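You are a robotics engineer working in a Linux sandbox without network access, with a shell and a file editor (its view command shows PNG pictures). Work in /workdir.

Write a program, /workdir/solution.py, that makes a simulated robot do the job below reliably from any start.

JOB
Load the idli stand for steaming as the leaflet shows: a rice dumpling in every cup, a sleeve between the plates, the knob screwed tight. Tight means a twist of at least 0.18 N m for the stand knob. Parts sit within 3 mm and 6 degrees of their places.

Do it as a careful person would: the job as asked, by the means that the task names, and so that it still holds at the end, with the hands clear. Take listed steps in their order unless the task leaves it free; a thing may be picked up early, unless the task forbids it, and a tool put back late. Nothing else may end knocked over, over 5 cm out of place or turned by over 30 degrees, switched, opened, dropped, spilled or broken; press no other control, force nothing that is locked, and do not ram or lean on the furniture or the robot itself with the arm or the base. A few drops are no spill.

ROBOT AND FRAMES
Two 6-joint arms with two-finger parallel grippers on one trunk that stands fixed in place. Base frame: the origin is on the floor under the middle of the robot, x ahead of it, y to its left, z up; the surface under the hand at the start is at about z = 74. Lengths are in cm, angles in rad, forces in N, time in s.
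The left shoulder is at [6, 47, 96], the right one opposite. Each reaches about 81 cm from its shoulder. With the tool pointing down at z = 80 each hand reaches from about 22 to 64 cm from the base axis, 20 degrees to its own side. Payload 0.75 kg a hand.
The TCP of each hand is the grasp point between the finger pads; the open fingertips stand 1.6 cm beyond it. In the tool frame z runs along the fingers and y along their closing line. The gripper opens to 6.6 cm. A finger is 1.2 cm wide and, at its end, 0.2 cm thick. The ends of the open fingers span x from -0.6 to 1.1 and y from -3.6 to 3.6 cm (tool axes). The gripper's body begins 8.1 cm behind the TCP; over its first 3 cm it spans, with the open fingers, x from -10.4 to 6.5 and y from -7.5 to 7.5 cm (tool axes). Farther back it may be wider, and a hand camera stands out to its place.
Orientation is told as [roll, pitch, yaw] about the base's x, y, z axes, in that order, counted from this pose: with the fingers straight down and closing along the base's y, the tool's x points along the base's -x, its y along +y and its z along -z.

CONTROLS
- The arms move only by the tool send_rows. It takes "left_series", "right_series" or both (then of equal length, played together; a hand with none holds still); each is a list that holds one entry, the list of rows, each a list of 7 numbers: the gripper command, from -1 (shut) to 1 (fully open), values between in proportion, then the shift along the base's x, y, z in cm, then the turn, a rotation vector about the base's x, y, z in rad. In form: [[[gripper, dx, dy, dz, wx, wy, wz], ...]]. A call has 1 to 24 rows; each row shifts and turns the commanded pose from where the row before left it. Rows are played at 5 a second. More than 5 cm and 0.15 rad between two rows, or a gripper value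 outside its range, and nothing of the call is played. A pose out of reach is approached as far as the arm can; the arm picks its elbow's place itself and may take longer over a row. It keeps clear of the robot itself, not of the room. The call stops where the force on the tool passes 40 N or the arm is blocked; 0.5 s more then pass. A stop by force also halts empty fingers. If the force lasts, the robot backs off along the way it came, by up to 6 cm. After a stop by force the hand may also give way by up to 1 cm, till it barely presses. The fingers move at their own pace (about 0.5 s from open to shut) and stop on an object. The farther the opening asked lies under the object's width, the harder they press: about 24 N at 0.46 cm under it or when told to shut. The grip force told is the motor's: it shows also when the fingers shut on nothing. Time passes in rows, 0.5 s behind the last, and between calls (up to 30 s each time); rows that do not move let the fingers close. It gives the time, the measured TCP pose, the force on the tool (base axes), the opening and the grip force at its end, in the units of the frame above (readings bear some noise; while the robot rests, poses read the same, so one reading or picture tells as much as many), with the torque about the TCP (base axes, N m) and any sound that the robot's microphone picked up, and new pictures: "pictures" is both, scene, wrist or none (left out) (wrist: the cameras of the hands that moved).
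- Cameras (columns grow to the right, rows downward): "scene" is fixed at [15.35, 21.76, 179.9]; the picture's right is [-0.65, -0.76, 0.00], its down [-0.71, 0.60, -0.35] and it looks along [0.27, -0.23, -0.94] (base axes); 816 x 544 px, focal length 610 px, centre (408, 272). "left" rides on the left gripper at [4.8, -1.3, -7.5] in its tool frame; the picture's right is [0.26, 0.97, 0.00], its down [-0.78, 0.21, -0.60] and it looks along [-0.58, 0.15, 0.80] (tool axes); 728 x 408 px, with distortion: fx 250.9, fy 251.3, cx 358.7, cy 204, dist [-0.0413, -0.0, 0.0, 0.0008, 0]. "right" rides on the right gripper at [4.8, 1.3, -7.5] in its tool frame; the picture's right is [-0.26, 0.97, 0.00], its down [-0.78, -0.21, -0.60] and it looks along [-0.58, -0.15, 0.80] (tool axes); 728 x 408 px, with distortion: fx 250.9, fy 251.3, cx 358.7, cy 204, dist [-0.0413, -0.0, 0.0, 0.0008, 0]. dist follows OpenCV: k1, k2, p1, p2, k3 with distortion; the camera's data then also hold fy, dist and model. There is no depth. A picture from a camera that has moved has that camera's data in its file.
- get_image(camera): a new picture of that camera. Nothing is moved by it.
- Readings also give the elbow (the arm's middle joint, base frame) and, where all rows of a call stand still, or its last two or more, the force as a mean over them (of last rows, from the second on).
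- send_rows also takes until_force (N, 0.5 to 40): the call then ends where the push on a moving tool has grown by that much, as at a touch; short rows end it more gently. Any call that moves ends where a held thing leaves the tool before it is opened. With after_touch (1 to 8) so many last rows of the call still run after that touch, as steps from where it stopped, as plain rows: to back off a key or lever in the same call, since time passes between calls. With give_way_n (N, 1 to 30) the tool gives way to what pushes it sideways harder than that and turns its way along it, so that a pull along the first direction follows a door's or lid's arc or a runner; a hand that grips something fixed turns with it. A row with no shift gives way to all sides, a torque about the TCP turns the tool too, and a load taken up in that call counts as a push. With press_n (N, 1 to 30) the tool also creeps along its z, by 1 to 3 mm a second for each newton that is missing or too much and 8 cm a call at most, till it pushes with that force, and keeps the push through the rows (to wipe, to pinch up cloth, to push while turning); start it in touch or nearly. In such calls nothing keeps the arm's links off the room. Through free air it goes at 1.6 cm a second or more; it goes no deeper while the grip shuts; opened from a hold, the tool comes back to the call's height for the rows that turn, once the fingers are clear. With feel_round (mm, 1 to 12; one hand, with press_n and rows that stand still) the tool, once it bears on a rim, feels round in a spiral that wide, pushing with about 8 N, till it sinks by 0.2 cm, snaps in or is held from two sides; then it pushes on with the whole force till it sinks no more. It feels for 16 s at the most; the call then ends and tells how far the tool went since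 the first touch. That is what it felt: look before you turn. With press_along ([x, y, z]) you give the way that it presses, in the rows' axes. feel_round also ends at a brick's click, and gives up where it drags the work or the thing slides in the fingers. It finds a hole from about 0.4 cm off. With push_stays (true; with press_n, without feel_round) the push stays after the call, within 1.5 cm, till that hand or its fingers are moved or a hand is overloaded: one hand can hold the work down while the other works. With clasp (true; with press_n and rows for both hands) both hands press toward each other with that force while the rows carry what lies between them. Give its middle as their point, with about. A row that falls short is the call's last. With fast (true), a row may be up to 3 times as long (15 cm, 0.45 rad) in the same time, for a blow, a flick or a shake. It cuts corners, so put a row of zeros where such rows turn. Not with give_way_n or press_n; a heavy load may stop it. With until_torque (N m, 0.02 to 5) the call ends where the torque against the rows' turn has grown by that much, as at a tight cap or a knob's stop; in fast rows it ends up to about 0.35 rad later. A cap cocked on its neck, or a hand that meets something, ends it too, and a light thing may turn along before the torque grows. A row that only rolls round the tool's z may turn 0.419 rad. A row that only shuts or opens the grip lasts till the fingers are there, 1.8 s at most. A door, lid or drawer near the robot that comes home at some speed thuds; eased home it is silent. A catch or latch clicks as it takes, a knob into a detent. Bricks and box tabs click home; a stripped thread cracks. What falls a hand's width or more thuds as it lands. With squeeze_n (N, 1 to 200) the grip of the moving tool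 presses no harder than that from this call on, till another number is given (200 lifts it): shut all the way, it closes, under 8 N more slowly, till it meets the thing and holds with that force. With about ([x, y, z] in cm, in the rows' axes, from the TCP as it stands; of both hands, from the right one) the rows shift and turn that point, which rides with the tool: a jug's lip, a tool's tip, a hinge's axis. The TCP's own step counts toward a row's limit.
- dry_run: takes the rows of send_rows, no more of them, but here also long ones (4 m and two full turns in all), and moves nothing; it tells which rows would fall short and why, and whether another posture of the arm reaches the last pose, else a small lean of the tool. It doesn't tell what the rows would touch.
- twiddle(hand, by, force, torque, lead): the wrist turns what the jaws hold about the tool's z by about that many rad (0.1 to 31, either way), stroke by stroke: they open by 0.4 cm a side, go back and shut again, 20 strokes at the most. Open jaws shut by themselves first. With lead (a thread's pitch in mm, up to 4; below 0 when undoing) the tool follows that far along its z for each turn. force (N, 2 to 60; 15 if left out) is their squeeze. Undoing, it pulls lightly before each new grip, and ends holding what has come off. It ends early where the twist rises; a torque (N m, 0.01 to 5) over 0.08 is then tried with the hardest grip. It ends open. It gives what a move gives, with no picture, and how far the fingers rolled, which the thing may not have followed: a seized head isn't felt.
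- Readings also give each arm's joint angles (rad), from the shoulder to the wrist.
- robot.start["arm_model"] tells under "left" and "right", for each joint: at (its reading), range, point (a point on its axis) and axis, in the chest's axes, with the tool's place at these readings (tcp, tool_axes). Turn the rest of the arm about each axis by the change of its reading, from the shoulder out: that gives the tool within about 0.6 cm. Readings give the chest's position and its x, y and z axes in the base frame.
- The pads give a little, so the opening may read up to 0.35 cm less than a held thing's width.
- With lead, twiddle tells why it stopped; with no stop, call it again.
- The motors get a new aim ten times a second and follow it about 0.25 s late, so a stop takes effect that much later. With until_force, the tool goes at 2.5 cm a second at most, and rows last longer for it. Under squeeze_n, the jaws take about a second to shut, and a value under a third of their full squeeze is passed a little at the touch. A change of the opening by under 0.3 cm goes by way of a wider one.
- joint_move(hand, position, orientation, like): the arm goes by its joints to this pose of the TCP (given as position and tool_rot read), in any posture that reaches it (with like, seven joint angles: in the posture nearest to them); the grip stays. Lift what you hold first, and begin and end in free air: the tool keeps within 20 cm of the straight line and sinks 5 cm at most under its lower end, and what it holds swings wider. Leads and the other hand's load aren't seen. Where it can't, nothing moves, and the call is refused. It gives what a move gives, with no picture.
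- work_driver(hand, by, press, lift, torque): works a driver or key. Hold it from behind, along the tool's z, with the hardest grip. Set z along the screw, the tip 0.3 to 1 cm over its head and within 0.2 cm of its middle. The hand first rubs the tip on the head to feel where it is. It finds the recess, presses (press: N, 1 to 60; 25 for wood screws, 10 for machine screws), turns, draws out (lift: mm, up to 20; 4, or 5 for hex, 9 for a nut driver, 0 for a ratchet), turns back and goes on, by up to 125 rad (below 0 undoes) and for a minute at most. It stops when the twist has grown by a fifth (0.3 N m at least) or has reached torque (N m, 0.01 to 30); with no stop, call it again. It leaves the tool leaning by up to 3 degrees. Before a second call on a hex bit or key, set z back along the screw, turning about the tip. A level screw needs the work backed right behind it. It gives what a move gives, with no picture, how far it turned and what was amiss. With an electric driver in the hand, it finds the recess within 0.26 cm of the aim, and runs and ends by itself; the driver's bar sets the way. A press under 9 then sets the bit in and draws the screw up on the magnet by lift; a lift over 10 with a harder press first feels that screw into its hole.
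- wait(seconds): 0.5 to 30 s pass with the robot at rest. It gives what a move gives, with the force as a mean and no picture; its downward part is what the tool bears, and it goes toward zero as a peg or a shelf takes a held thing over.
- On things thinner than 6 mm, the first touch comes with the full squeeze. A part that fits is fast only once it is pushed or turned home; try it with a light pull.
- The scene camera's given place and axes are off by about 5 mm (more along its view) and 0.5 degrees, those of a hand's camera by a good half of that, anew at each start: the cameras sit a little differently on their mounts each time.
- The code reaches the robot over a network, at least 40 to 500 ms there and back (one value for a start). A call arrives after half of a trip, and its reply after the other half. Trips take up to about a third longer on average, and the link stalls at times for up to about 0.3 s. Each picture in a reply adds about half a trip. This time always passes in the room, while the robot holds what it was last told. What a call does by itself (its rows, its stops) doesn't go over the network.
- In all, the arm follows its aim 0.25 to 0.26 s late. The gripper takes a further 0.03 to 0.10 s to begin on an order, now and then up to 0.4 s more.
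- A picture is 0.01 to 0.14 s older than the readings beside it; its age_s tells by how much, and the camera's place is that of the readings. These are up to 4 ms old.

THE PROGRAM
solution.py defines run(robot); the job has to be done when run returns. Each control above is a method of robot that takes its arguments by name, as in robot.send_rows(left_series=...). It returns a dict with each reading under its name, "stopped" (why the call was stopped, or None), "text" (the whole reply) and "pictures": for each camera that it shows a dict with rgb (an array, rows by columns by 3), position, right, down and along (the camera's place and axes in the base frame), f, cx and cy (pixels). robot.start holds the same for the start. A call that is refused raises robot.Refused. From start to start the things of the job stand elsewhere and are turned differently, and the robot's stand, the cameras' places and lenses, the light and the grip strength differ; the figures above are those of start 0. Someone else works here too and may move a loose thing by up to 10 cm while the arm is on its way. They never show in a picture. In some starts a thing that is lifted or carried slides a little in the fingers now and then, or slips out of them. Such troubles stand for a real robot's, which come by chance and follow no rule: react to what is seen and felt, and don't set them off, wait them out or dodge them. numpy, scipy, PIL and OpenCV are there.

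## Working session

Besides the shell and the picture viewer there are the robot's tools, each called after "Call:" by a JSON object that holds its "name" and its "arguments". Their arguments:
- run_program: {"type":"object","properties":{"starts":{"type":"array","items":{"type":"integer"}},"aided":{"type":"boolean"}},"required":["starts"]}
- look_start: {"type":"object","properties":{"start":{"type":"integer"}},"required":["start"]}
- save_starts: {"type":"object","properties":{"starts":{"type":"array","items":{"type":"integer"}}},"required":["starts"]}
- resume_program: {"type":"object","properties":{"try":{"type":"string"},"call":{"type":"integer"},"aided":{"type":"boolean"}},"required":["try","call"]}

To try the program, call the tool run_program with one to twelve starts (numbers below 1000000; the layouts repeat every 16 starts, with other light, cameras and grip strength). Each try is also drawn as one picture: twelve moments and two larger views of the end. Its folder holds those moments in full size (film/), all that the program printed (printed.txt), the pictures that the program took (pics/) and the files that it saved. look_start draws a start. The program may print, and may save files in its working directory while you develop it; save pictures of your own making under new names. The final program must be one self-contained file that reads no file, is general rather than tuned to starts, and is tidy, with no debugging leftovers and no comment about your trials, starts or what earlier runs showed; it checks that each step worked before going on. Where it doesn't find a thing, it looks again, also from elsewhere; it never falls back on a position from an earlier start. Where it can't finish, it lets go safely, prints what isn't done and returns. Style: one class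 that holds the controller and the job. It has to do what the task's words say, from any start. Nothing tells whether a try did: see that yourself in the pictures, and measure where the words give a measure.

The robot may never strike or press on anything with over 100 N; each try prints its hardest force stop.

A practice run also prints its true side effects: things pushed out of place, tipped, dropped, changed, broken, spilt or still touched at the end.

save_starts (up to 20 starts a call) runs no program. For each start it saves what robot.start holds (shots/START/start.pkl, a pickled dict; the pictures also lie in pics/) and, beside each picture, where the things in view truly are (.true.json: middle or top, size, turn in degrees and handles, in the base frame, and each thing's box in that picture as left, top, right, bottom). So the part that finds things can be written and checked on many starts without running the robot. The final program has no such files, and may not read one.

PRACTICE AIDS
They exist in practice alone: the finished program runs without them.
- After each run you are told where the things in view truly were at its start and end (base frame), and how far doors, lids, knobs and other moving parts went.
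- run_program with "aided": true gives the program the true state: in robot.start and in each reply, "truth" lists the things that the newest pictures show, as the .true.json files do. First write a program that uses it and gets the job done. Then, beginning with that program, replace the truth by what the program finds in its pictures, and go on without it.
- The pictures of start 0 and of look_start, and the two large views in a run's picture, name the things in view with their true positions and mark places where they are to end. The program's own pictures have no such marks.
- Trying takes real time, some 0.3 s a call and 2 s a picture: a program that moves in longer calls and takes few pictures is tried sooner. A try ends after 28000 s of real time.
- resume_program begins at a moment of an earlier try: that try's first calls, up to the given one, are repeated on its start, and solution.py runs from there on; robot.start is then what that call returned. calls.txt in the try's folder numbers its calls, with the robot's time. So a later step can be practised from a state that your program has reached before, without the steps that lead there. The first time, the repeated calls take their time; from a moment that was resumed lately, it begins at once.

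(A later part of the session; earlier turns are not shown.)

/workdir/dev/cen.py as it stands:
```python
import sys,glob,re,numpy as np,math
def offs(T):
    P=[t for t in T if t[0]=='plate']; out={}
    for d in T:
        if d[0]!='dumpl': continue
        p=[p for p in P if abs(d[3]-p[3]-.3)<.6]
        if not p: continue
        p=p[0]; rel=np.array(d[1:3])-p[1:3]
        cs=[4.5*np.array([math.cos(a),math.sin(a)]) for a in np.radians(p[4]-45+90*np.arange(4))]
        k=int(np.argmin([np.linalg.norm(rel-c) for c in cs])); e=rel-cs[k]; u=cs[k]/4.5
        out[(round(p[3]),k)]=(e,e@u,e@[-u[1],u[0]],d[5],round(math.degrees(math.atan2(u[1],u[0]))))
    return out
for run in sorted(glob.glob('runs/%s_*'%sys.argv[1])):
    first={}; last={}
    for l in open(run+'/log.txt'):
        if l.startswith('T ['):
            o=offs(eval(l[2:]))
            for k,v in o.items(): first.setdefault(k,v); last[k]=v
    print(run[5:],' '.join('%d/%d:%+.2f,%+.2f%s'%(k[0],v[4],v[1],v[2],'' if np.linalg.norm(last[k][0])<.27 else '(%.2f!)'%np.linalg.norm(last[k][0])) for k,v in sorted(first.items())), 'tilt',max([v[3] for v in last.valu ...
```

View /workdir/dev/a.png

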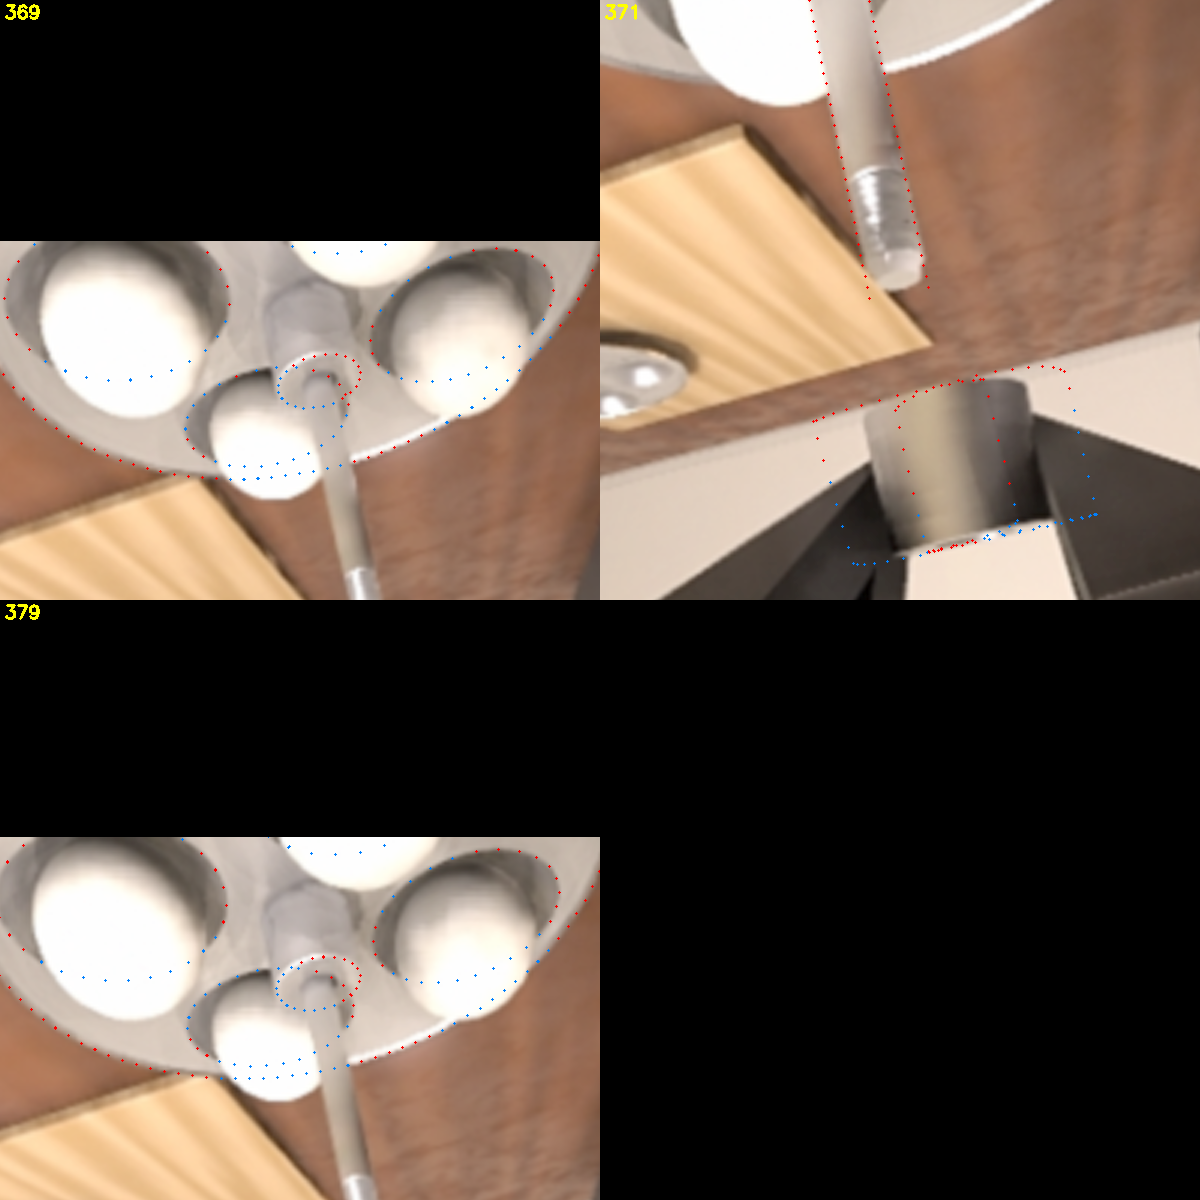

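```bash
cd /workdir && ls src && wc -l src/*.py && python3 dev/cen.py 030 2>&1 | tail -20
```

```text
a_base.py
b_find.py
c_arm.py
d_ctl.py
e_job.py
z_run.py
  373 src/a_base.py
  271 src/b_find.py
  237 src/c_arm.py
  236 src/d_ctl.py
  764 src/e_job.py
    4 src/z_run.py
 1885 total
030_start71 77/-164:+0.01,-0.25 77/-74:-0.06,-0.13 82/61:+0.07,+0.02 82/151:+0.07,-0.21 82/-119:+0.07,+0.02 82/-29:-0.12,+0.14 87/16:-0.04,-0.03 87/106:-0.23,+0.02 87/-164:-0.04,-0.03 87/-74:+0.06,-0.06 tilt 0
030_start72 77/20:-0.01,+0.07 77/110:-0.01,-0.25 77/-159:-0.01,-0.01 82/66:+0.07,+0.06 82/156:-0.02,+0.02 82/-114:-0.29,+0.12 82/-24:-0.02,+0.02 87/21:+0.07,+0.18 87/111:+0.15,-0.18 87/-159:-0.10,+0.02 87/-69:-0.12,+0.25 tilt 0
030_start73 77/16:+0.05,+0.26 77/-164:-0.16,-0.10 77/-74:-0.13,-0.00 82/61:+0.15,+0.06 82/151:+0.03,-0.12 82/-119:-0.38,-0.00 82/-29:-0.07,+0.05 87/17:+0.02,+0.08 87/107:+0.06,-0.14 87/-163:-0.12,-0.40(0.42!) tilt 0
030_start74 77/17:-0.07,-0.21 77/107:-0.01,-0.01 77/-163:-0.23,-0.05 77/-73:-0.10,+0.02 82/62:+0.25,-0.19 82/152:-0.16,-0.07 82/-118:-0.07,-0.02 82/-28:-0.21,+0.24 87/16:+0.06,-0.06 87/106:+0.06,-0.06 87/-164:-0.01,+0.06 87/-74:-0.04,-0.03 tilt 0
030_start75 77/16:+0.02,+0.16 77/-164:-0.26,-0.07 77/-74:-0.27,+0.24 82/62:+0.11,+0.07 82/150:+0.13,-0.22 82/-120:-0.06,-0.09 82/-30:-0.12,+0.22 87/16:+0.09,+0.04 87/106:+0.06,-0.06 87/-164:-0.13,-0.00 87/-74:+0.02,+0.16 tilt 0
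030_start76 77/16:+0.16,-0.09 77/106:+0.06,-0.06 77/-164:-0.04,-0.03 82/61:+0.03,-0.12 82/151:+0.07,+0.02 82/-119:-0.07,+0.05 82/-29:+0.07,+0.02 87/16:+0.02,+0.16 87/106:-0.10,+0.09 87/-164:+0.06,-0.06 87/-74:-0.13,-0.00 tilt 0
030_start77 77/107:-0.23,-0.05 77/-163:-0.23,-0.05 82/62:+0.15,-0.02 82/152:+0.06,+0.16 82/-118:+0.20,-0.11 82/-28:+0.06,-0.06 87/17:+0.09,-0.04 87/107:-0.01,-0.01 87/-163:-0.01,-0.01 87/-73:-0.01,-0.01 tilt 0
030_start78 77/16:+0.05,+0.26 77/-164:-0.04,-0.03 77/-74:+0.06,-0.06 82/60:+0.06,+0.09 82/150:-0.06,-0.09 82/-120:-0.11,-0.01 82/-30:-0.02,+0.04 87/16:-0.01,+0.06 87/106:-0.04,-0.03 87/-164:-0.04,-0.03 87/-74:-0.01,+0.06 tilt 0
030_start79 77/16:-0.13,-0.00 77/106:+0.16,-0.09 77/-164:+0.09,+0.04 77/-74:-0.06,-0.13 82/61:-0.02,-0.03 82/151:-0.02,-0.03 82/-119:-0.02,-0.03 82/-29:-0.07,+0.05 87/16:-0.04,-0.03 87/106:+0.12,+0.13 87/-164:+0.13,-0.18 87/-74:-0.13,-0.00 tilt 0
030_start80 77/16:-0.10,+0.09 77/-164:+0.06,-0.06 77/-74:+0.03,-0.16 82/61:-0.07,+0.05 82/151:-0.06,-0.17 82/-119:-0.02,-0.03 82/-29:-0.02,-0.03 87/16:-0.01,+0.06 87/106:+0.09,+0.04 87/-164:-0.04,-0.03 87/-74:-0.01,+0.06 tilt 0
030_start81 77/16:-0.30,+0.15 77/-164:-0.12,-0.32(0.27!) 77/-74:-0.16,-0.10 82/61:+0.07,-0.21 82/151:-0.06,-0.17 82/-119:-0.25,-0.04 82/-29:+0.02,+0.10 87/16:+0.12,+0.13 87/106:+0.16,-0.09 87/-164:+0.06,-0.06 87/-74:-0.10,+0.09 tilt 0
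030_start82 77/16:+0.12,+0.13 77/106:-0.19,-0.20 77/-164:-0.01,+0.06 82/61:+0.15,+0.06 82/151:-0.11,-0.08 82/-119:-0.07,+0.05 82/-29:-0.07,+0.05 87/16:+0.02,+0.16 87/106:+0.06,-0.06 87/-164:-0.10,+0.09 87/-74:+0.09,+0.04 tilt 0
```

```bash
cd /workdir && cat src/c_arm.py && grep -n "FURNITURE" src/*.py
```

```text
# ---------------------------------------------------------------- the arms

def make_arm(start, name):
    """An arm's model. error holds its six joint offsets and its camera's shift and turn."""
    model, picture = start["arm_model"][name], start["pictures"][name]
    arm = Record(name=name, sign=1 if name == "left" else -1, side=MIRROR if name == "left" else EYE,
                 shoulder=np.round(start["chest position"], 1) + model["point"][1],
                 limits=np.delete(model["range"], 2, 0).T, error=np.zeros(12),
                 sliding=np.zeros(6), bias=np.zeros(6), load=0.0, opening=OPEN, held=None, gripped=0.0,
                 snags=0, adrift=True)
    read(arm, start)
    arm.command = arm.q
    arm.lens_place, arm.lens_axes = arm.R.T @ (picture["position"] - arm.p), camera_axes(picture) @ arm.R
    arm.lens_shift, arm.lens_doubt = measure_mount(make_view(picture, arm.lens_place, arm.lens_axes))
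    return arm


def measure_mount(view):
    """How far a hand's camera sits off its told place, by its view of the fingers, and how surely."""
    places, scores, step = scan(view, finger_outline, np.zeros(3), EYE, 0.9, 0.9)
    best = max((fit(view, finger_outline, np.zeros(3), EYE, [0.3] * 3 + [deg(0.3)] * 3, (5, 4, 3, 2, 2), start)
                for start in peaks(places, scores, 3 * step, 4)), key=lambda f: f.quality)
    if best.quality < 0.6:
        return np.zeros(3), 0.3
    return best.axes.T @ (view.position - best.place) - view.position, 0.06


def read(arm, reply):
    roll, pitch, yaw = reply[arm.name + "_tool_rot"]
    told = np.delete(reply[arm.name + "_joint angles"], 2)
    finer = inverse(arm, vec(*reply[arm.name + "_position"]), rz(yaw) @ ry(pitch) @ rot([roll, 0, 0]) @ DOWN)
    set_joints(arm, finer if finer is not None and np.abs(finer - told).max() < 0.01 else told)
    arm.width = reply[arm.name + "_grip_width"]


def set_joints(arm, q):
    arm.q = q
    arm.p, arm.R = forward(arm, q + arm.error[:6])


def camera_pose(arm, q, error):
    p, R = forward(arm, q + error[:6])
    return p + R @ (arm.lens_place + arm.lens_shift + error[6:9]), arm.lens_axes @ (R @ rot(error[9:])).T


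def joints_for(arm, p, R):
    """The joint readings at which the tool truly has this pose; None if that is awkward."""
    q = inverse(arm, p, R)
    if q is None:
        return None
    q = q - arm.error[:6]
    inside = (q > arm.limits[0] + 0.1).all() and (q < arm.limits[1] - [0.1, 0, 0.1, 0.1, 0.1, 0.1]).all()
    return q if inside and q[2] > ELBOW_BEND + 0.3 and q[4] > 0.15 else None


def droop(arm, q):
    """How far the joints' aims must lie beyond q to hold the arm and its load there."""
    table = levers(q)
    return (table * SAG).sum(1) + arm.load * YIELD * (table @ [UPPER_ARM, FOREARM, HAND])


def grasp_point(thing, R):
    """Where the tool stands when it holds a thing with this attitude: near the fingers' ends,
    and at their very ends where the hand lies flat to reach far."""
    pinch = vec(0.3, 0, 0.4 if thing.part is STAND else 0.9)
    if R[2, 2] < -0.995:
        pinch = vec(0, 0, 0.7)
    elif R[2, 2] > -math.cos(deg(54.5)):
        pinch = vec(0.1, 0, 1.75)
    return middle_of(thing) - R @ pinch


def jaws_for(part):
    """The opening with which the fingers go round a part."""
    return min(part.width + 2.0, 5.3)


def in_hand(arm):
    """The held thing where it is now."""
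    return Record(part=arm.held.part, place=arm.p + arm.R @ arm.held.offset, axes=arm.R @ arm.held.turn)


def hold(arm, thing):
    """Notes how a thing sits in the hand."""
    arm.held = Record(part=thing.part, offset=arm.R.T @ (thing.place - arm.p), turn=arm.R.T @ thing.axes)
    arm.load, arm.snags = thing.part.weight, 0


def righting(part, axis):
    """The tool's tilt that sets a part with this axis (in the tool's frame) most upright, and the lean left."""
    tilt = wrap(math.atan2(-axis[0], -axis[2]), TAU / 2 if part is SLEEVE else TAU)
    possible = float(np.clip(tilt, deg(-40), deg(54)))
    return possible, abs(tilt - possible)


def finger_hulls(arm):
    """Convex bodies around the two fingers, for masking them in pictures."""
    blade = [(-0.4, 0, 1.6), (0.95, 0, 1.6), (-0.4, 0.25, 1.6), (0.95, 0.25, 1.6),
             (1.65, 0, -2.1), (1.65, 1.8, -2.1), (-1.3, 0, -3.8), (-1.3, 2.0, -3.8)]
    root = [(x, y, z) for x, z in ((1.6, -2.1), (2.55, -3.5), (2.6, -5.0), (-1.3, -3.8), (-2.0, -8), (2.0, -8))
            for y in (0, 2.5)]
    return [arm.p + ((np.array(body) + [0, arm.width / 2, 0]) * [1, s, 1]) @ arm.R.T
            for body in (blade, root) for s in (1, -1)]


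def arm_balls(arm, q, opening=None):
    """Balls (x, y, z, radius) that fill the hand, the forearm and what the hand holds."""
    half = (opening or arm.width) / 2
    finger = [(-0.1, 0.15, 1.35, 0.25), (0.6, 0.15, 1.35, 0.25), (-0.2, 0.35, 0.2, 0.45), (0.7, 0.35, 0.2, 0.45),
              (-0.3, 0.65, -1.2, 0.7), (0.8, 0.65, -1.2, 0.7), (-0.5, 0.9, -2.6, 0.9), (1.2, 0.9, -2.6, 0.9),
              (-1.0, 1.1, -4.5, 1.2), (2.0, 1.1, -4.3, 1.2)]
    balls = [(x, s * (half + y), z, r) for x, y, z, r in finger for s in (1, -1)]
    balls += [(0, y, -8.3, 1.9) for y in (-6, -4, -2, 0, 2, 4, 6)] + [(0, 0, -z, 3.2) for z in (11.5, 14, 17, 20)]
    balls += [(5.4, -1.3 * arm.sign, -7.8, 1.3), (3.2, -arm.sign, -8.4, 0.8), (-4.5, 0, -12.3, 0.8)]
    balls += [(x, y, -11.5, 1.8) for x in (-7.3, -9.0) for y in (-1, 1)]
    balls = np.array(balls, float)
    if arm.held:
        load = arm.held.part.balls.copy()
        load[:, :3] = arm.held.offset + load[:, :3] @ arm.held.turn.T
        balls = np.vstack([balls, load])
    p, R = forward(arm, q + arm.error[:6])
    balls[:, :3] = p + balls[:, :3] @ R.T
    back = arm.side @ links(q + arm.error[:6])[2][:, 2]
    return np.vstack([balls, [np.r_[p - HAND * R[:, 2] - d * back, 3.2] for d in range(4, 31, 4)]])


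def gap_to_posts(balls, posts):
    """The least gap between balls and upright posts (x, y, radius, top, rounding)."""
    out = np.linalg.norm(balls[:, None, :2] - posts[:, :2], axis=2) - posts[:, 2]
    over = balls[:, 2:3] - posts[:, 3]
    gaps = np.hypot(np.maximum(out, 0), np.maximum(over, 0)) + np.minimum(np.maximum(out, over), 0)
    return float((gaps - posts[:, 4] - balls[:, 3:]).min(initial=99))


def gap_to_balls(balls, others):
    return float((np.linalg.norm(balls[:, None, :3] - others[:, :3], axis=2) - balls[:, 3:] - others[:, 3]).min())


def segment(arm, start, end, jointwise=False):
    """Closely spaced joint readings from one set to another, straight in space or in the joints."""
    (p0, R0), (p1, R1) = (forward(arm, q + arm.error[:6]) for q in (start, end))
    count = int(max(norm(p1 - p0) / 1.5, np.abs(end - start).max() / 0.08)) + 1
    shares = np.arange(1, count + 1) / count
    if jointwise or np.abs(end - start).max() < 0.05:
        return [start + (end - start) * s for s in shares]
    turn = rotvec(R1 @ R0.T)
    path = [joints_for(arm, p0 + (p1 - p0) * s, rot(turn * s) @ R0) for s in shares[:-1]] + [end]
    if any(q is None for q in path) or np.abs(np.diff([start] + path, axis=0)).max() > 0.3:
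        return None
    return path


def timed(arm, path, speed):
    """The path as one point for each row, eased at both ends."""
    path = np.array([arm.q] + list(path))
    poses = [forward(arm, q) for q in path]
    times = np.cumsum([0] + [
        max(norm(p1 - p0) / speed, norm(rotvec(R1 @ R0.T)) / 0.58, np.abs(dq).max() / 0.9, 1e-6)
        for (p0, R0), (p1, R1), dq in zip(poses, poses[1:], np.diff(path, axis=0))])
    count = int(times[-1] * 5 * 1.22) + 1
    s = np.arange(1, count + 1) / count
    s = 0.55 * s + 0.45 * s * s * (3 - 2 * s)
    return list(np.array([np.interp(s * times[-1], times, column) for column in path.T]).T)


def solve_errors(arms, marks, sightings):
    """Joint offsets and camera errors that best explain the sightings of marks of known height.

    A sighting holds a camera (an arm and its joints, or the scene camera's told pose), the
    marks' numbers, their places in the camera's frame and a weight matrix for each."""
    doubt = [np.r_[np.radians([1.5, 1, 1, 3.5, 2, 2.5]), [arm.lens_doubt] * 3, [deg(0.3)] * 3] for arm in arms]
    doubt = np.r_[doubt[0], doubt[1], 0.5, 0.5, 0.8, [deg(0.5)] * 3, np.full(2 * len(marks), 2.0)]

    def unpack(x):
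        x = x * doubt
        return x[:24].reshape(2, 12), x[24:30], marks + np.c_[x[30:].reshape(-1, 2), np.zeros(len(marks))]

    def misfit(x):
        errors, scene_error, places = unpack(x)
        rows = [x]
        for s in sightings:
            if s.arm is None:
                position, axes = s.position + scene_error[:3], s.axes @ rot(scene_error[3:]).T
            else:
                position, axes = camera_pose(s.arm, s.q, errors[int(s.arm is arms[1])])
            wrong = np.einsum("nij,nj->ni", s.weights, (places[s.numbers] - position) @ axes.T - s.places)
            rows.append((wrong / (1 + (wrong ** 2).sum(1, keepdims=True) / 9) ** 0.35).ravel())
        return np.concatenate(rows)

    return unpack(least_squares(misfit, np.zeros(len(doubt)), max_nfev=10).x)


def marks_of(thing):
    """The points by which a plate or a dumpling serves for calibration."""
    if thing.part is PLATE:
        return thing.place + (np.array(cup_places()) + DECK * UP) @ thing.axes.T
    return thing.place[None] + DUMPLING_MIDDLE * UP


def sight(view, things, pivot):
    """Finds known things in the picture of a camera that may be turned by degrees about pivot."""
    def together(eye):
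        pieces = [(t, *t.part.outline(t.axes.T @ (eye + pivot - t.place))) for t in things]
        return join(*[(p @ t.axes.T + t.place - pivot, d @ t.axes.T) for t, p, d in pieces])

    points, pixels, normals = trace(view, together, pivot, EYE)
    use = np.flatnonzero(visible(view, pixels))
    if len(use) < 60:
        return {}
    use = use[::len(use) // 150 + 1]
    turns = np.array([rot(w) for w in deg(1) * np.mgrid[-7:8, -7:8, -7:8].reshape(3, -1).T])
    scores = edge_score(view, project(view, pivot + points[use] @ turns.transpose(0, 2, 1)), normals[use], 3.0)
    whole = max((fit(view, together, pivot, turns[i], [0.8] * 3 + [0.04] * 3, (9, 7, 5, 4, 3, 2, 2))
                 for i in np.argsort(-scores)[:6]), key=lambda f: f.quality)
    found = {}
    for number, t in enumerate(things):
        place = whole.place + whole.axes @ (t.place - pivot)
        f = refine(view, t.part, place, place, [1, 1, 1] + [0.03 * (t.part is PLATE)] * 3, whole.axes @ t.axes)
        if f.sure and f.seen > 0.6:
            found[number] = f
    return found


def make_sighting(view, found, first_mark, arm=None):
    numbers, places, weights = [], [], []
    for number, f in found.items():
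        for k, mark in enumerate(marks_of(f)):
            local = view.axes @ (mark - view.position)
            by_size = local * 0.5 * norm(local) / (view.focal[0] * f.part.radius)
            cov = view.axes @ f.cov[:3, :3] @ view.axes.T + np.outer(by_size, by_size) + 0.06 ** 2 * EYE
            numbers.append(first_mark[number] + k)
            places.append(local)
            weights.append(np.linalg.cholesky(np.linalg.inv(cov)).T)
    return Record(arm=arm, q=arm and arm.q, position=view.position, axes=view.axes,
                  numbers=numbers, places=np.array(places), weights=np.array(weights))
src/a_base.py:52:FURNITURE = [(0, 0, 200, TABLE, 0), (-1e4, 0, 1e4 + 19.5, 82.5, 0)]
src/d_ctl.py:95:        return np.array(FURNITURE + [post for t in self.loose + self.stack if t is not but for post in posts_of(t)])
```

```bash
cd /workdir && cat src/d_ctl.py
```

```text
class IdliLoader:
    """The controller of both arms, and the job."""

    def __init__(self, robot):
        self.robot = robot
        self.arms = self.left, self.right = make_arm(robot.start, "left"), make_arm(robot.start, "right")
        self.clock, self.scene_error = robot.start["time"], np.zeros(6)
        self.loose = []  # the stand and the parts that lie about, as last seen
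        self.misses = []  # what was taken for a part and not found from close by
        self.lost = []  # parts that slipped or were missed, where that happened
        self.last_places = {}  # for each kind of part, where one was lost last
        self.stack = []  # the parts on the stand, in their order
        self.settled = 0  # how many plates were found rightly turned
        self.touch_ups = 0  # how often a part on the stand was set right
        self.turnings = 0  # how often a dumpling was handled to stand it on its foot
        self.ready = self.tight = False

    # ------------------------------------------------------------ moving

    def call(self, control, **arguments):
        reply = getattr(self.robot, control)(**arguments)
        for arm in self.arms:
            read(arm, reply)
        self.clock = reply["time"]
        return reply

    def other(self, arm):
        return self.arms[arm is self.arms[0]]

    def send(self, arm, steps, **options):
        """Plays steps (a shift and a turn each); gives the last reply."""
        rows = [[2 * arm.opening / OPEN - 1, *map(float, step)] for step in steps]
        for first in range(0, len(rows), 24):
            reply = self.call("send_rows", **{arm.name + "_series": [rows[first:first + 24]]}, **options)
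            if reply["stopped"]:
                break
        return reply

    def play(self, arm, path, speed, learn=True, relax=False):
        """Follows a path of joint readings, aiming past friction and sag. True unless it was stopped."""
        before, previous, aims = arm.q, arm.q, []
        for q in timed(arm, path, speed):
            arm.sliding = np.where(np.abs(q - previous) > 4e-4, np.sign(q - previous), arm.sliding)
            aims.append(q + droop(arm, q) + arm.bias + DEAD_BAND * arm.sliding)
            previous = q
        if relax:
            aims += [aims[-1]] * 2 + [aims[-1] - DEAD_BAND * arm.sliding]
        steps, (p0, R0) = [], forward(arm, arm.command)
        for aim in aims:
            p1, R1 = forward(arm, aim)
            step = np.r_[p1 - p0, rotvec(R1 @ R0.T)]
            count = int(max(norm(step[:3]) / 4.9, norm(step[3:]) / 0.148)) + 1
            steps += [step / count] * count
            p0, R0 = p1, R1
        reply = self.send(arm, steps)
        if reply["stopped"] or "out of reach" in reply["text"]:
            arm.command, arm.sliding, arm.adrift = arm.q, np.zeros(6), True
            return False
        arm.command = aims[-1]
        if learn:
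            far = np.abs(previous - before).max() > 0.1
            arm.bias = arm.bias + (0.9 if far else 0.6) * np.abs(arm.sliding) * (previous - arm.q)
        if relax:
            arm.sliding = np.zeros(6)
        return True

    def jump(self, arm, q):
        """Goes to joint readings by the robot's own way, which also makes the arm's aim known."""
        aim = q + droop(arm, q)
        p, R = forward(arm, aim)
        M = R @ DOWN
        self.call("joint_move", hand=arm.name, position=p.tolist(), like=np.insert(aim, 2, 0).tolist(),
                  orientation=[math.atan2(M[2, 1], M[2, 2]), -math.asin(M[2, 0]), bearing(M[:, 0])])
        arm.command, arm.sliding, arm.bias, arm.adrift = aim, np.zeros(6), np.zeros(6), False

    def follow(self, arm, path, speed, **options):
        if not self.play(arm, path, speed, **options):
            raise RuntimeError(f"the {arm.name} arm was stopped")
        if arm.held and arm.width < 0.78 * arm.gripped:
            raise RuntimeError(f"the {arm.held.part.name} slipped out of the fingers")

    def move(self, arm, p, R, speed=8.0, within=None, tries=4, **options):
        """Goes straight to a pose nearby and, with within, corrects till it is that near."""
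        goal = joints_for(arm, p, R)
        if goal is None:
            raise RuntimeError("a pose is out of reach")
        for _ in range(tries):
            self.follow(arm, segment(arm, arm.q, goal) or segment(arm, arm.q, goal, jointwise=True), speed, **options)
            if within is None or norm(arm.p - p) < within:
                break

    def posts(self, but=None):
        return np.array(FURNITURE + [post for t in self.loose + self.stack if t is not but for post in posts_of(t)])

    def gaps(self, arm, path):
        """For each set of joint readings, how far the arm stays from the parts and the other arm."""
        posts, others = self.posts(), arm_balls(self.other(arm), self.other(arm).q)
        return np.array([min(gap_to_posts(b, posts), gap_to_balls(b, others) - 1.5)
                         for b in (arm_balls(arm, q) for q in path)])

    def route(self, arm, p, R):
        """The lowest clear way to a pose: straight, or up, across and down. None if there is none."""
        goal = joints_for(arm, p, R)
        if goal is None or self.gaps(arm, [goal])[0] < -0.2:
            return None
        ends, wanted = [(arm.p, arm.R), (p, R)], self.gaps(arm, [arm.q, goal])
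        swerves = [np.zeros(3)] + [d * heading(k * TAU / 8) for d in (5, 10) for k in range(8)]
        detours = itertools.product(swerves, np.arange(max(arm.p[2], p[2]), 112, 2.5))
        best, least = None, -0.5
        for detour in [None, *detours]:
            corners = [arm.q, goal]
            if detour:
                corners[1:1] = [self.above(arm, at + detour[0], axes, detour[1]) for at, axes in ends]
            if any(q is None for q in corners):
                continue
            path = []
            for start, end in zip(corners, corners[1:]):
                straight = segment(arm, start, end) if arm.held or np.abs(end - start).max() < 0.6 else None
                path += straight or segment(arm, start, end, jointwise=True)
            places = np.array([forward(arm, q + arm.error[:6])[0] for q in path])
            needed = np.min([gap - 0.2 + 0.25 * np.linalg.norm(places - end[0], axis=1)
                             for gap, end in zip(wanted, ends)], axis=0).clip(max=2.0)
            spare = (self.gaps(arm, path) - needed).min()
            if spare >= 0:
                return path
            if spare > least:
                best, least = path, spare
        return best

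    def above(self, arm, p, R, height):
        """Joint readings for a pose raised to a height, drawn in as far as the reach demands."""
        inward = heading(bearing(arm.shoulder - p))
        options = (joints_for(arm, vec(p[0], p[1], height) + d * inward, R) for d in range(0, 9))
        return next((q for q in options if q is not None), None)

    def travel(self, arm, p, R):
        path = self.route(arm, p, R)
        if path is None:
            raise RuntimeError(f"the {arm.name} arm finds no clear way")
        self.follow(arm, path, 13.0 if arm.held else 19.0)

    def rest_pose(self, arm):
        yaw = -arm.sign * deg(55)
        return arm.shoulder + 27 * heading(yaw) + 5 * UP, attitude(yaw, 0)

    def park(self, arm):
        if norm(arm.p - self.rest_pose(arm)[0]) > 3:
            self.travel(arm, *self.rest_pose(arm))

    def roll(self, arm, angle):
        """Turns the wrist's last joint to an angle; gives the torque on the tool about the upright."""
        turn = forward(arm, arm.command)[1][:, 2] * (angle - arm.command[5])
        count = int(norm(turn) / 0.4) + 1
        reply = self.send(arm, [np.r_[0, 0, 0, turn / count]] * count)
        if reply["stopped"]:
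            arm.command, arm.adrift = arm.q, True
            raise RuntimeError(f"the {arm.name} wrist was stopped")
        arm.command = np.r_[arm.command[:5], angle]
        return reply[arm.name + "_torque"][2]

    def press(self, arm, force):
        """Bears down where the hand is, with this force in N."""
        if arm.load != -force:
            arm.load = -force
            self.move(arm, arm.p, arm.R, learn=False, relax=True)

    def grip(self, arm, opening, **options):
        arm.opening = opening
        self.send(arm, [np.zeros(6)], **options)

    # ------------------------------------------------------------ looking

    def look(self, arm):
        """A picture of the hand's camera, with the fingers and the other hand masked."""
        picture = self.robot.get_image(camera=arm.name)["pictures"][arm.name]
        R = camera_axes(picture).T @ arm.lens_axes
        q = inverse(arm, picture["position"] - R @ arm.lens_place, R)
        if q is not None and np.abs(q - arm.q).max() < 0.05:
            set_joints(arm, q)
        view, other = make_view(picture, *camera_pose(arm, arm.q, arm.error)), self.other(arm)
        return hide(view, finger_hulls(arm) + ball_hulls(arm_balls(other, other.q)[20:39]))

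    def overview(self):
        picture = self.robot.get_image(camera="scene")["pictures"]["scene"]
        view = make_view(picture, picture["position"] + self.scene_error[:3],
                         camera_axes(picture) @ rot(self.scene_error[3:]).T)
        return hide(view, [hull for arm in self.arms for hull in ball_hulls(arm_balls(arm, arm.q))])

    def pictures(self, arm, poses):
        """Pictures from those of these poses that the hand can get to."""
        for pose in poses:
            path = self.route(arm, *pose)
            if path is not None:
                self.follow(arm, path, 19.0, relax=True)
                yield self.look(arm)

    def views(self, arm, target, tilt, distance, turns):
        """Pictures with the tool pointing at a target from several sides, in degrees from the arm's own."""
        attitudes = [attitude(bearing(target - arm.shoulder) + deg(turn), deg(tilt)) for turn in turns]
        return self.pictures(arm, [(target - distance * R[:, 2], R) for R in attitudes])

    def calibrate(self):
        """Finds each arm's joint offsets and each camera's error from the plates and dumplings."""
        view = self.overview()
        found = [f for f in survey(view, PLATE, BOARD) + survey(view, DUMPLING, BOARD) if f.quality > 0.62]
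        things = [make_thing(f.part, (*f.place[:2], BOARD), f.axes) for f in found]
        targets = [[t.place for t in things if apart(t.place, arm.shoulder) < 60] for arm in self.arms]
        if not all(targets):
            raise RuntimeError("the plates and dumplings are not to be seen")
        first = np.cumsum([0] + [len(marks_of(t)) for t in things])
        marks = np.vstack([marks_of(t) for t in things])
        sightings = [make_sighting(view, dict(enumerate(found)), first)]
        self.loose = list(things)
        self.note_large(view, [STAND])
        sides = ((0, 5, 18), (-45, 38, 15), (-65, 8, 16), (65, 8, 16),
                 (45, 38, 15), (0, 30, 15), (-30, 20, 17), (30, 20, 17))
        for arm, places in zip(self.arms, targets):
            target, count = np.mean(places, axis=0) + 2 * UP, 0
            for view in (view for turn, *pose in sides for view in self.views(arm, target, *pose, [turn])):
                seen = sight(view, things, arm.p)
                if seen:
                    sightings.append(make_sighting(view, seen, first, arm))
                    errors, self.scene_error, solved = solve_errors(self.arms, marks, sightings)
                    for each, error in zip(self.arms, errors):
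                        each.error = error
                        set_joints(each, each.q)
                    for t, a, b in zip(things, first, first[1:]):
                        t.place[:2] = solved[a:b, :2].mean(0)
                    count += 1
                if count == 5:
                    break
            self.park(arm)
            if count < 3:
                raise RuntimeError(f"the {arm.name} hand's camera sees too little")
```

```bash
cd /workdir && sed -n 1,75p src/a_base.py && grep -n "def locate" -A32 src/b_find.py && grep -n "def refine" -A22 src/b_find.py && grep -n "def inspect" -A45 src/e_job.py
```

```text
"""Loads the idli stand as its leaflet shows: three plates, each filled with four dumplings,
the middle one staggered, a sleeve between each two, and the knob screwed tight on top.

Lengths are in cm and angles in rad. A part's place is the middle of its foot.
"""
import itertools
import math
from types import SimpleNamespace as Record

import cv2
import numpy as np
from scipy.ndimage import gaussian_filter1d, map_coordinates
from scipy.optimize import least_squares

deg = math.radians
TAU = 2 * math.pi
EYE, UP = np.eye(3), np.array([0.0, 0.0, 1.0])
DOWN, MIRROR = np.diag([-1.0, 1.0, -1.0]), np.diag([1.0, -1.0, 1.0])

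# The table and the parts.
TABLE, BOARD = 74.0, 74.9
BASE_RADIUS, COLLAR_TOP, ROD_RADIUS, ROD_TOP = 6.2, 1.8, 0.4, 16.3
PLATE_RADIUS, BEAD, DECK, HUB_RADIUS, HUB_TOP, CUP_RADIUS, CUP_CIRCLE = 7.66, 0.2, 1.41, 1.09, 3.2, 2.53, 4.5
DUMPLING_RADIUS, DUMPLING_HALF, DUMPLING_MIDDLE, CUP_FLOOR = 1.88, 1.79, 1.58, 0.25
SLEEVE_RADIUS, SLEEVE_TOP = 1.1, 1.8
KNOB_RADIUS, KNOB_STEM, KNOB_NECK, KNOB_TOP = 1.55, 1.0, 1.75, 3.0
THREAD, THREAD_RADIUS, PITCH = 1.3, 0.35, 0.125

# A dumpling's profile (radius, height over its middle) from the rim of its flat foot up,
# and the tilts in degrees at which it can come to rest.
DUMPLING_PROFILE = np.array([(0.92, -1.7), (1.58, -1.04), (1.83, -0.51), (1.91, 0), (1.84, 0.46),
                             (1.66, 0.87), (1.36, 1.25), (0.97, 1.54), (0.42, 1.75)])
DUMPLING_TILTS = (0, 45, 64, 82, 99, 113, 128, 143, 159, 180)

# The arms: link lengths, joint friction as a dead band, and sag under their own weight.
UPPER_ARM, FOREARM, HAND, ELBOW_BEND = math.hypot(30, 6), 30.0, 20.0, math.atan2(6, 30)
DEAD_BAND = np.array([2.3, 19.0, 8.5, 2.3, 3.3, 3.5]) * 1e-3
SAG = np.array([[0, 14, 0, 0, 0, 0], [0, 14, 6, 0, 0, 0], [0, 7, -4, 10, 15, 0]]).T * 1e-3
YIELD = np.array([0, 0.5, 0.5, 1.0, 1.0, 0]) * 1e-4
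OPEN, HOVER, DROP, STROKE = 6.6, 4.5, 0.5, 2.7

# The wrist's torque (N m, its friction included) at which the knob begins to bear, and is tight.
SNUG, TIGHT = 0.12, 0.3

# After so many seconds with nothing more on the stand, the job is given up.
PATIENCE = 1000

# The stand is loaded where both arms reach it well.
SITE = np.array([31.0, -2.0, TABLE])

# The table and the robot's platform, as wide posts (x, y, radius, top, rounding).
FURNITURE = [(0, 0, 200, TABLE, 0), (-1e4, 0, 1e4 + 19.5, 82.5, 0)]


# ---------------------------------------------------------------- geometry

def vec(*values):
    return np.array(values, float)


def norm(v):
    return float(np.linalg.norm(v))


def wrap(angle, period=TAU):
    return (angle + period / 2) % period - period / 2


def rot(vector):
    return cv2.Rodrigues(np.array(vector, float))[0]


def rotvec(R):
    axis = vec(R[2, 1] - R[1, 2], R[0, 2] - R[2, 0], R[1, 0] - R[0, 1]) / 2
    sine = norm(axis)
133:def locate(view, part, guess, reach, height=0.15, lean=0.01, axes=None, lenient=False, askew=False):
134-    """The part nearest in looks to what is expected within reach of the guess, or None.
135-    lenient lets fainter edges and any colour pass, askew the outline of a dumpling that may lie tilted."""
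136-    places, scores, step = scan(view, part.rough if axes is None else part.outline, guess,
137-                                EYE if axes is None else axes, reach, height)
138-    doubt = [reach, reach, height, lean, lean, 0.1 if part is PLATE else lean]
139-    found = [refine(view, part, guess, start, doubt, axes, askew) for start in peaks(places, scores, 3 * step, 3)]
140-    found = [f for f in found if f.sure or lenient and f.quality > 0.8 * part.least and f.shown]
141-    return max(found, key=lambda f: f.quality, default=None)
142-
143-
144-def has_sleeve(view, place):
145-    """Whether the bore that ends the stack at a place is seen a sleeve's height farther up."""
146-    def end(eye):
147-        return join(ring(SLEEVE_RADIUS - 0.03, 0, 30), ring(0.58, 0, 20, middle=bearing(eye), span=3.4))
148-
149-    low, high = (fit(view, end, place + z * UP, EYE, [0.08] * 3 + [0] * 3, (2, 2)).quality for z in (0, SLEEVE_TOP))
150-    return high > low + 0.05
151-
152-
153-def dumpling_in(view, cup):
154-    """The dumpling in a cup, or None. Beside steel that mirrors the light it need not look white."""
155-    found = locate(view, DUMPLING, cup, 0.6, 0.15, lenient=True)
156-    if found is None or apart(found.place, cup) > 0.9 or abs(found.place[2] - cup[2]) > 0.35:
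157-        return None
158-    shade = shades(view, found)
159-    if not (looks_white(shade) or found.quality > 0.64 and shade.light > 55):
160-        return None
161-    return max((fit(view, dumpling_outline, cup, EYE, [0.5, 0.5, 0.02, 0, 0, 0], start=start)
162-                for start in (cup, np.r_[found.place[:2], cup[2]])), key=lambda f: f.quality)
163-
164-
165-def silhouette_misfit(view, middle, tops):
--
208:def locate_rod(view, foot, low):
209-    """The top of the stand's rod, by its two flanks above the height low; None if they are unseen."""
210-    side, step = heading(bearing(foot - view.position) + TAU / 4), 0.025
211-    depths, across = np.arange(0.2, min(ROD_TOP - low - 0.2, 6), 0.1), np.arange(-80, 81) * step
212-    pixels = project(view, foot + (ROD_TOP - depths)[:, None, None] * UP + across[:, None] * side)
213-    pixel = norm(foot + ROD_TOP * UP - view.position) / view.focal[0] / step
214-    strip = gaussian_filter1d(cv2.blur(sample(view.lab, pixels), (1, 5)), 0.5 * pixel, axis=1, order=1)
215-    slope, seen = pixel * np.linalg.norm(strip, axis=2), 1.0 * visible(view, pixels)
216-    edges = seen * slope / (slope + gaussian_filter1d(slope, 3 * pixel, axis=1) + 0.5)
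217-    offsets, radius = across[28:-28], np.where(depths < THREAD, THREAD_RADIUS, ROD_RADIUS)
218-    scores = np.ones(len(offsets))
219-    for flank in (offsets[:, None] - radius, offsets[:, None] + radius):
220-        at = np.broadcast_arrays(np.arange(len(depths)), (flank - across[0]) / step)
221-        found, rows = (map_coordinates(image, at, order=1).sum(1) for image in (edges, seen))
222-        scores *= np.sqrt(found / np.maximum(rows, 15))
223-    best = int(np.argmax(scores))
224-    if scores[best] < 0.47:
225-        return None
226-    return Record(place=foot + ROD_TOP * UP + offsets[best] * side, quality=scores[best])
227-
228-
229-def candidates(view, part, level, axes=EYE, farthest=200):
230-    """Fits of a part with about these axes and its foot at about this level, within the arms' reach."""
231-    tiles = [vec(x, y, level) for x, y in itertools.product(np.arange(20, 72, 6.0), np.arange(-60, 67, 6.0))]
232-    tiles = [tile for tile in tiles if (tile - view.position) @ view.axes[2] > 6
233-             and norm(tile - view.position) < farthest and visible(view, project(view, tile + ring(3, 0, 8)[0])).any()]
234-    if not tiles:
235-        return []
236-    places, scores, _ = zip(*(scan(view, part.rough, tile, axes, 3.1) for tile in tiles))
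237-    count, lean = (40 if part.radius < 3 else 10, 0.01) if upright(axes) else (10, 0.15)
238-    doubt = [1, 1, 0.5, lean, lean, 0.1 if part is PLATE else lean]
239-    fits = [refine(view, part, start, start, doubt, None if upright(axes) else axes)
240-            for start in peaks(np.vstack(places), np.concatenate(scores), 0.7 * part.radius, count)]
117:def refine(view, part, guess, start, doubt, axes=None, askew=False):
118-    """Fits a part from a rough start. A plate's turn is searched for unless axes are given."""
119-    if part is PLATE and axes is None:
120-        rim = fit(view, rim_outline, guess, EYE, doubt, start=start)
121-        yaws = np.arange(30) * TAU / 120
122-        traces = [trace(view, plate_outline, rim.place, rz(yaw)) for yaw in yaws]
123-        axes = rz(yaws[np.argmax([edge_score(view, t[1][None], t[2], 1.5)[0] for t in traces])])
124-        start = rim.place
125-    slack = 0.04 if askew or part is KNOB else 0.0
126-    found = fit(view, part.outline, guess, EYE if axes is None else axes, doubt, start=start, slack=slack)
127-    found.part = part
128-    found.shown = found.seen > (0.18 if part is PLATE else 0.3)
129-    found.sure = found.quality > part.least and found.shown and part.looks(shades(view, found))
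130-    return found
131-
132-
133-def locate(view, part, guess, reach, height=0.15, lean=0.01, axes=None, lenient=False, askew=False):
134-    """The part nearest in looks to what is expected within reach of the guess, or None.
135-    lenient lets fainter edges and any colour pass, askew the outline of a dumpling that may lie tilted."""
136-    places, scores, step = scan(view, part.rough if axes is None else part.outline, guess,
137-                                EYE if axes is None else axes, reach, height)
138-    doubt = [reach, reach, height, lean, lean, 0.1 if part is PLATE else lean]
139-    found = [refine(view, part, guess, start, doubt, axes, askew) for start in peaks(places, scores, 3 * step, 3)]
160:    def inspect(self, arm):
161-        """Measures how the held part sits in the fingers, in which it may have swung; gives the picture."""
162-        view, held = self.look(arm), in_hand(arm)
163-        pivot = held.place + held.part.grasp * held.axes[:, 2]
164-        lean, swings = (0.06, (0, 5, -5, 10, -10, 15, -15)) if held.part is PLATE else (0.04, (0, 10, -10))
165-        for swing in (rot(deg(angle) * arm.R[:, 1]) for angle in swings):
166-            found = locate(view, held.part, pivot + swing @ (held.place - pivot), 0.6, 0.8, lean, swing @ held.axes,
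167-                           lenient=held.part is KNOB)
168-            if found and found.quality > 0.66:
169-                hold(arm, found)
170-                break
171-        return view
172-
173-    def carry(self, arm, place, R, **options):
174-        """Moves the held thing straight to a place nearby."""
175-        self.move(arm, place - R @ arm.held.offset, R, **options)
176-
177-    def release(self, arm, spare=1.6):
178-        """Opens the fingers and draws them back along their length."""
179-        arm.held, arm.load = None, 0.0
180-        self.grip(arm, min(arm.width + spare, OPEN))
181-        self.move(arm, arm.p - HOVER * arm.R[:, 2], arm.R, speed=6.0)
182-
183-    def lower(self, arm, place, R, first=1.0):
184-        """Lets the held thing down over a place, in small steps from the height first on, till it rests.
185-        A dumpling is held too softly to be felt, and goes by its height."""
186-        self.carry(arm, place + first * UP, R, speed=4.0, within=0.3)
187-        for height in np.arange(first - 0.4, -0.3 if arm.held.part is DUMPLING else -2.1, -0.4):
188-            self.carry(arm, place + height * UP, R, speed=4.0, learn=False)
189-            if in_hand(arm).place[2] - place[2] - height > 0.35 + 0.04 * arm.load:
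190-                break
191-        self.press(arm, 0)
192-
193-    def set_aside(self, arm):
194-        """Puts the held thing on a free patch of the table, as upright as the hand can hold it there."""
195-        part = arm.held.part
196-        spots = [make_thing(part, (x, arm.sign * y, TABLE)) for x in (30, 33, 27) for y in (22, 28, 34)]
197-        spot = max(spots, key=lambda s: min([apart(s.place, t.place) - t.part.radius - part.radius
198-                                             for t in self.loose] + [5]))
199-        tilt = math.degrees(righting(part, arm.held.turn[:, 2])[0])
200-        R = self.best_attitude(arm, spot, [tilt], range(-180, 180, 15))[1]
201-        landed = Record(part=part, place=np.zeros(3), axes=R @ arm.held.turn)
202-        place = spot.place - np.r_[middle_of(landed)[:2], np.vstack(hulls_of(landed))[:, 2].min()]
203-        self.travel(arm, place + 3 * UP - R @ arm.held.offset, R)
204-        try:
205-            self.lower(arm, place, R, first=2.5 if part is STAND else 1.0)
```

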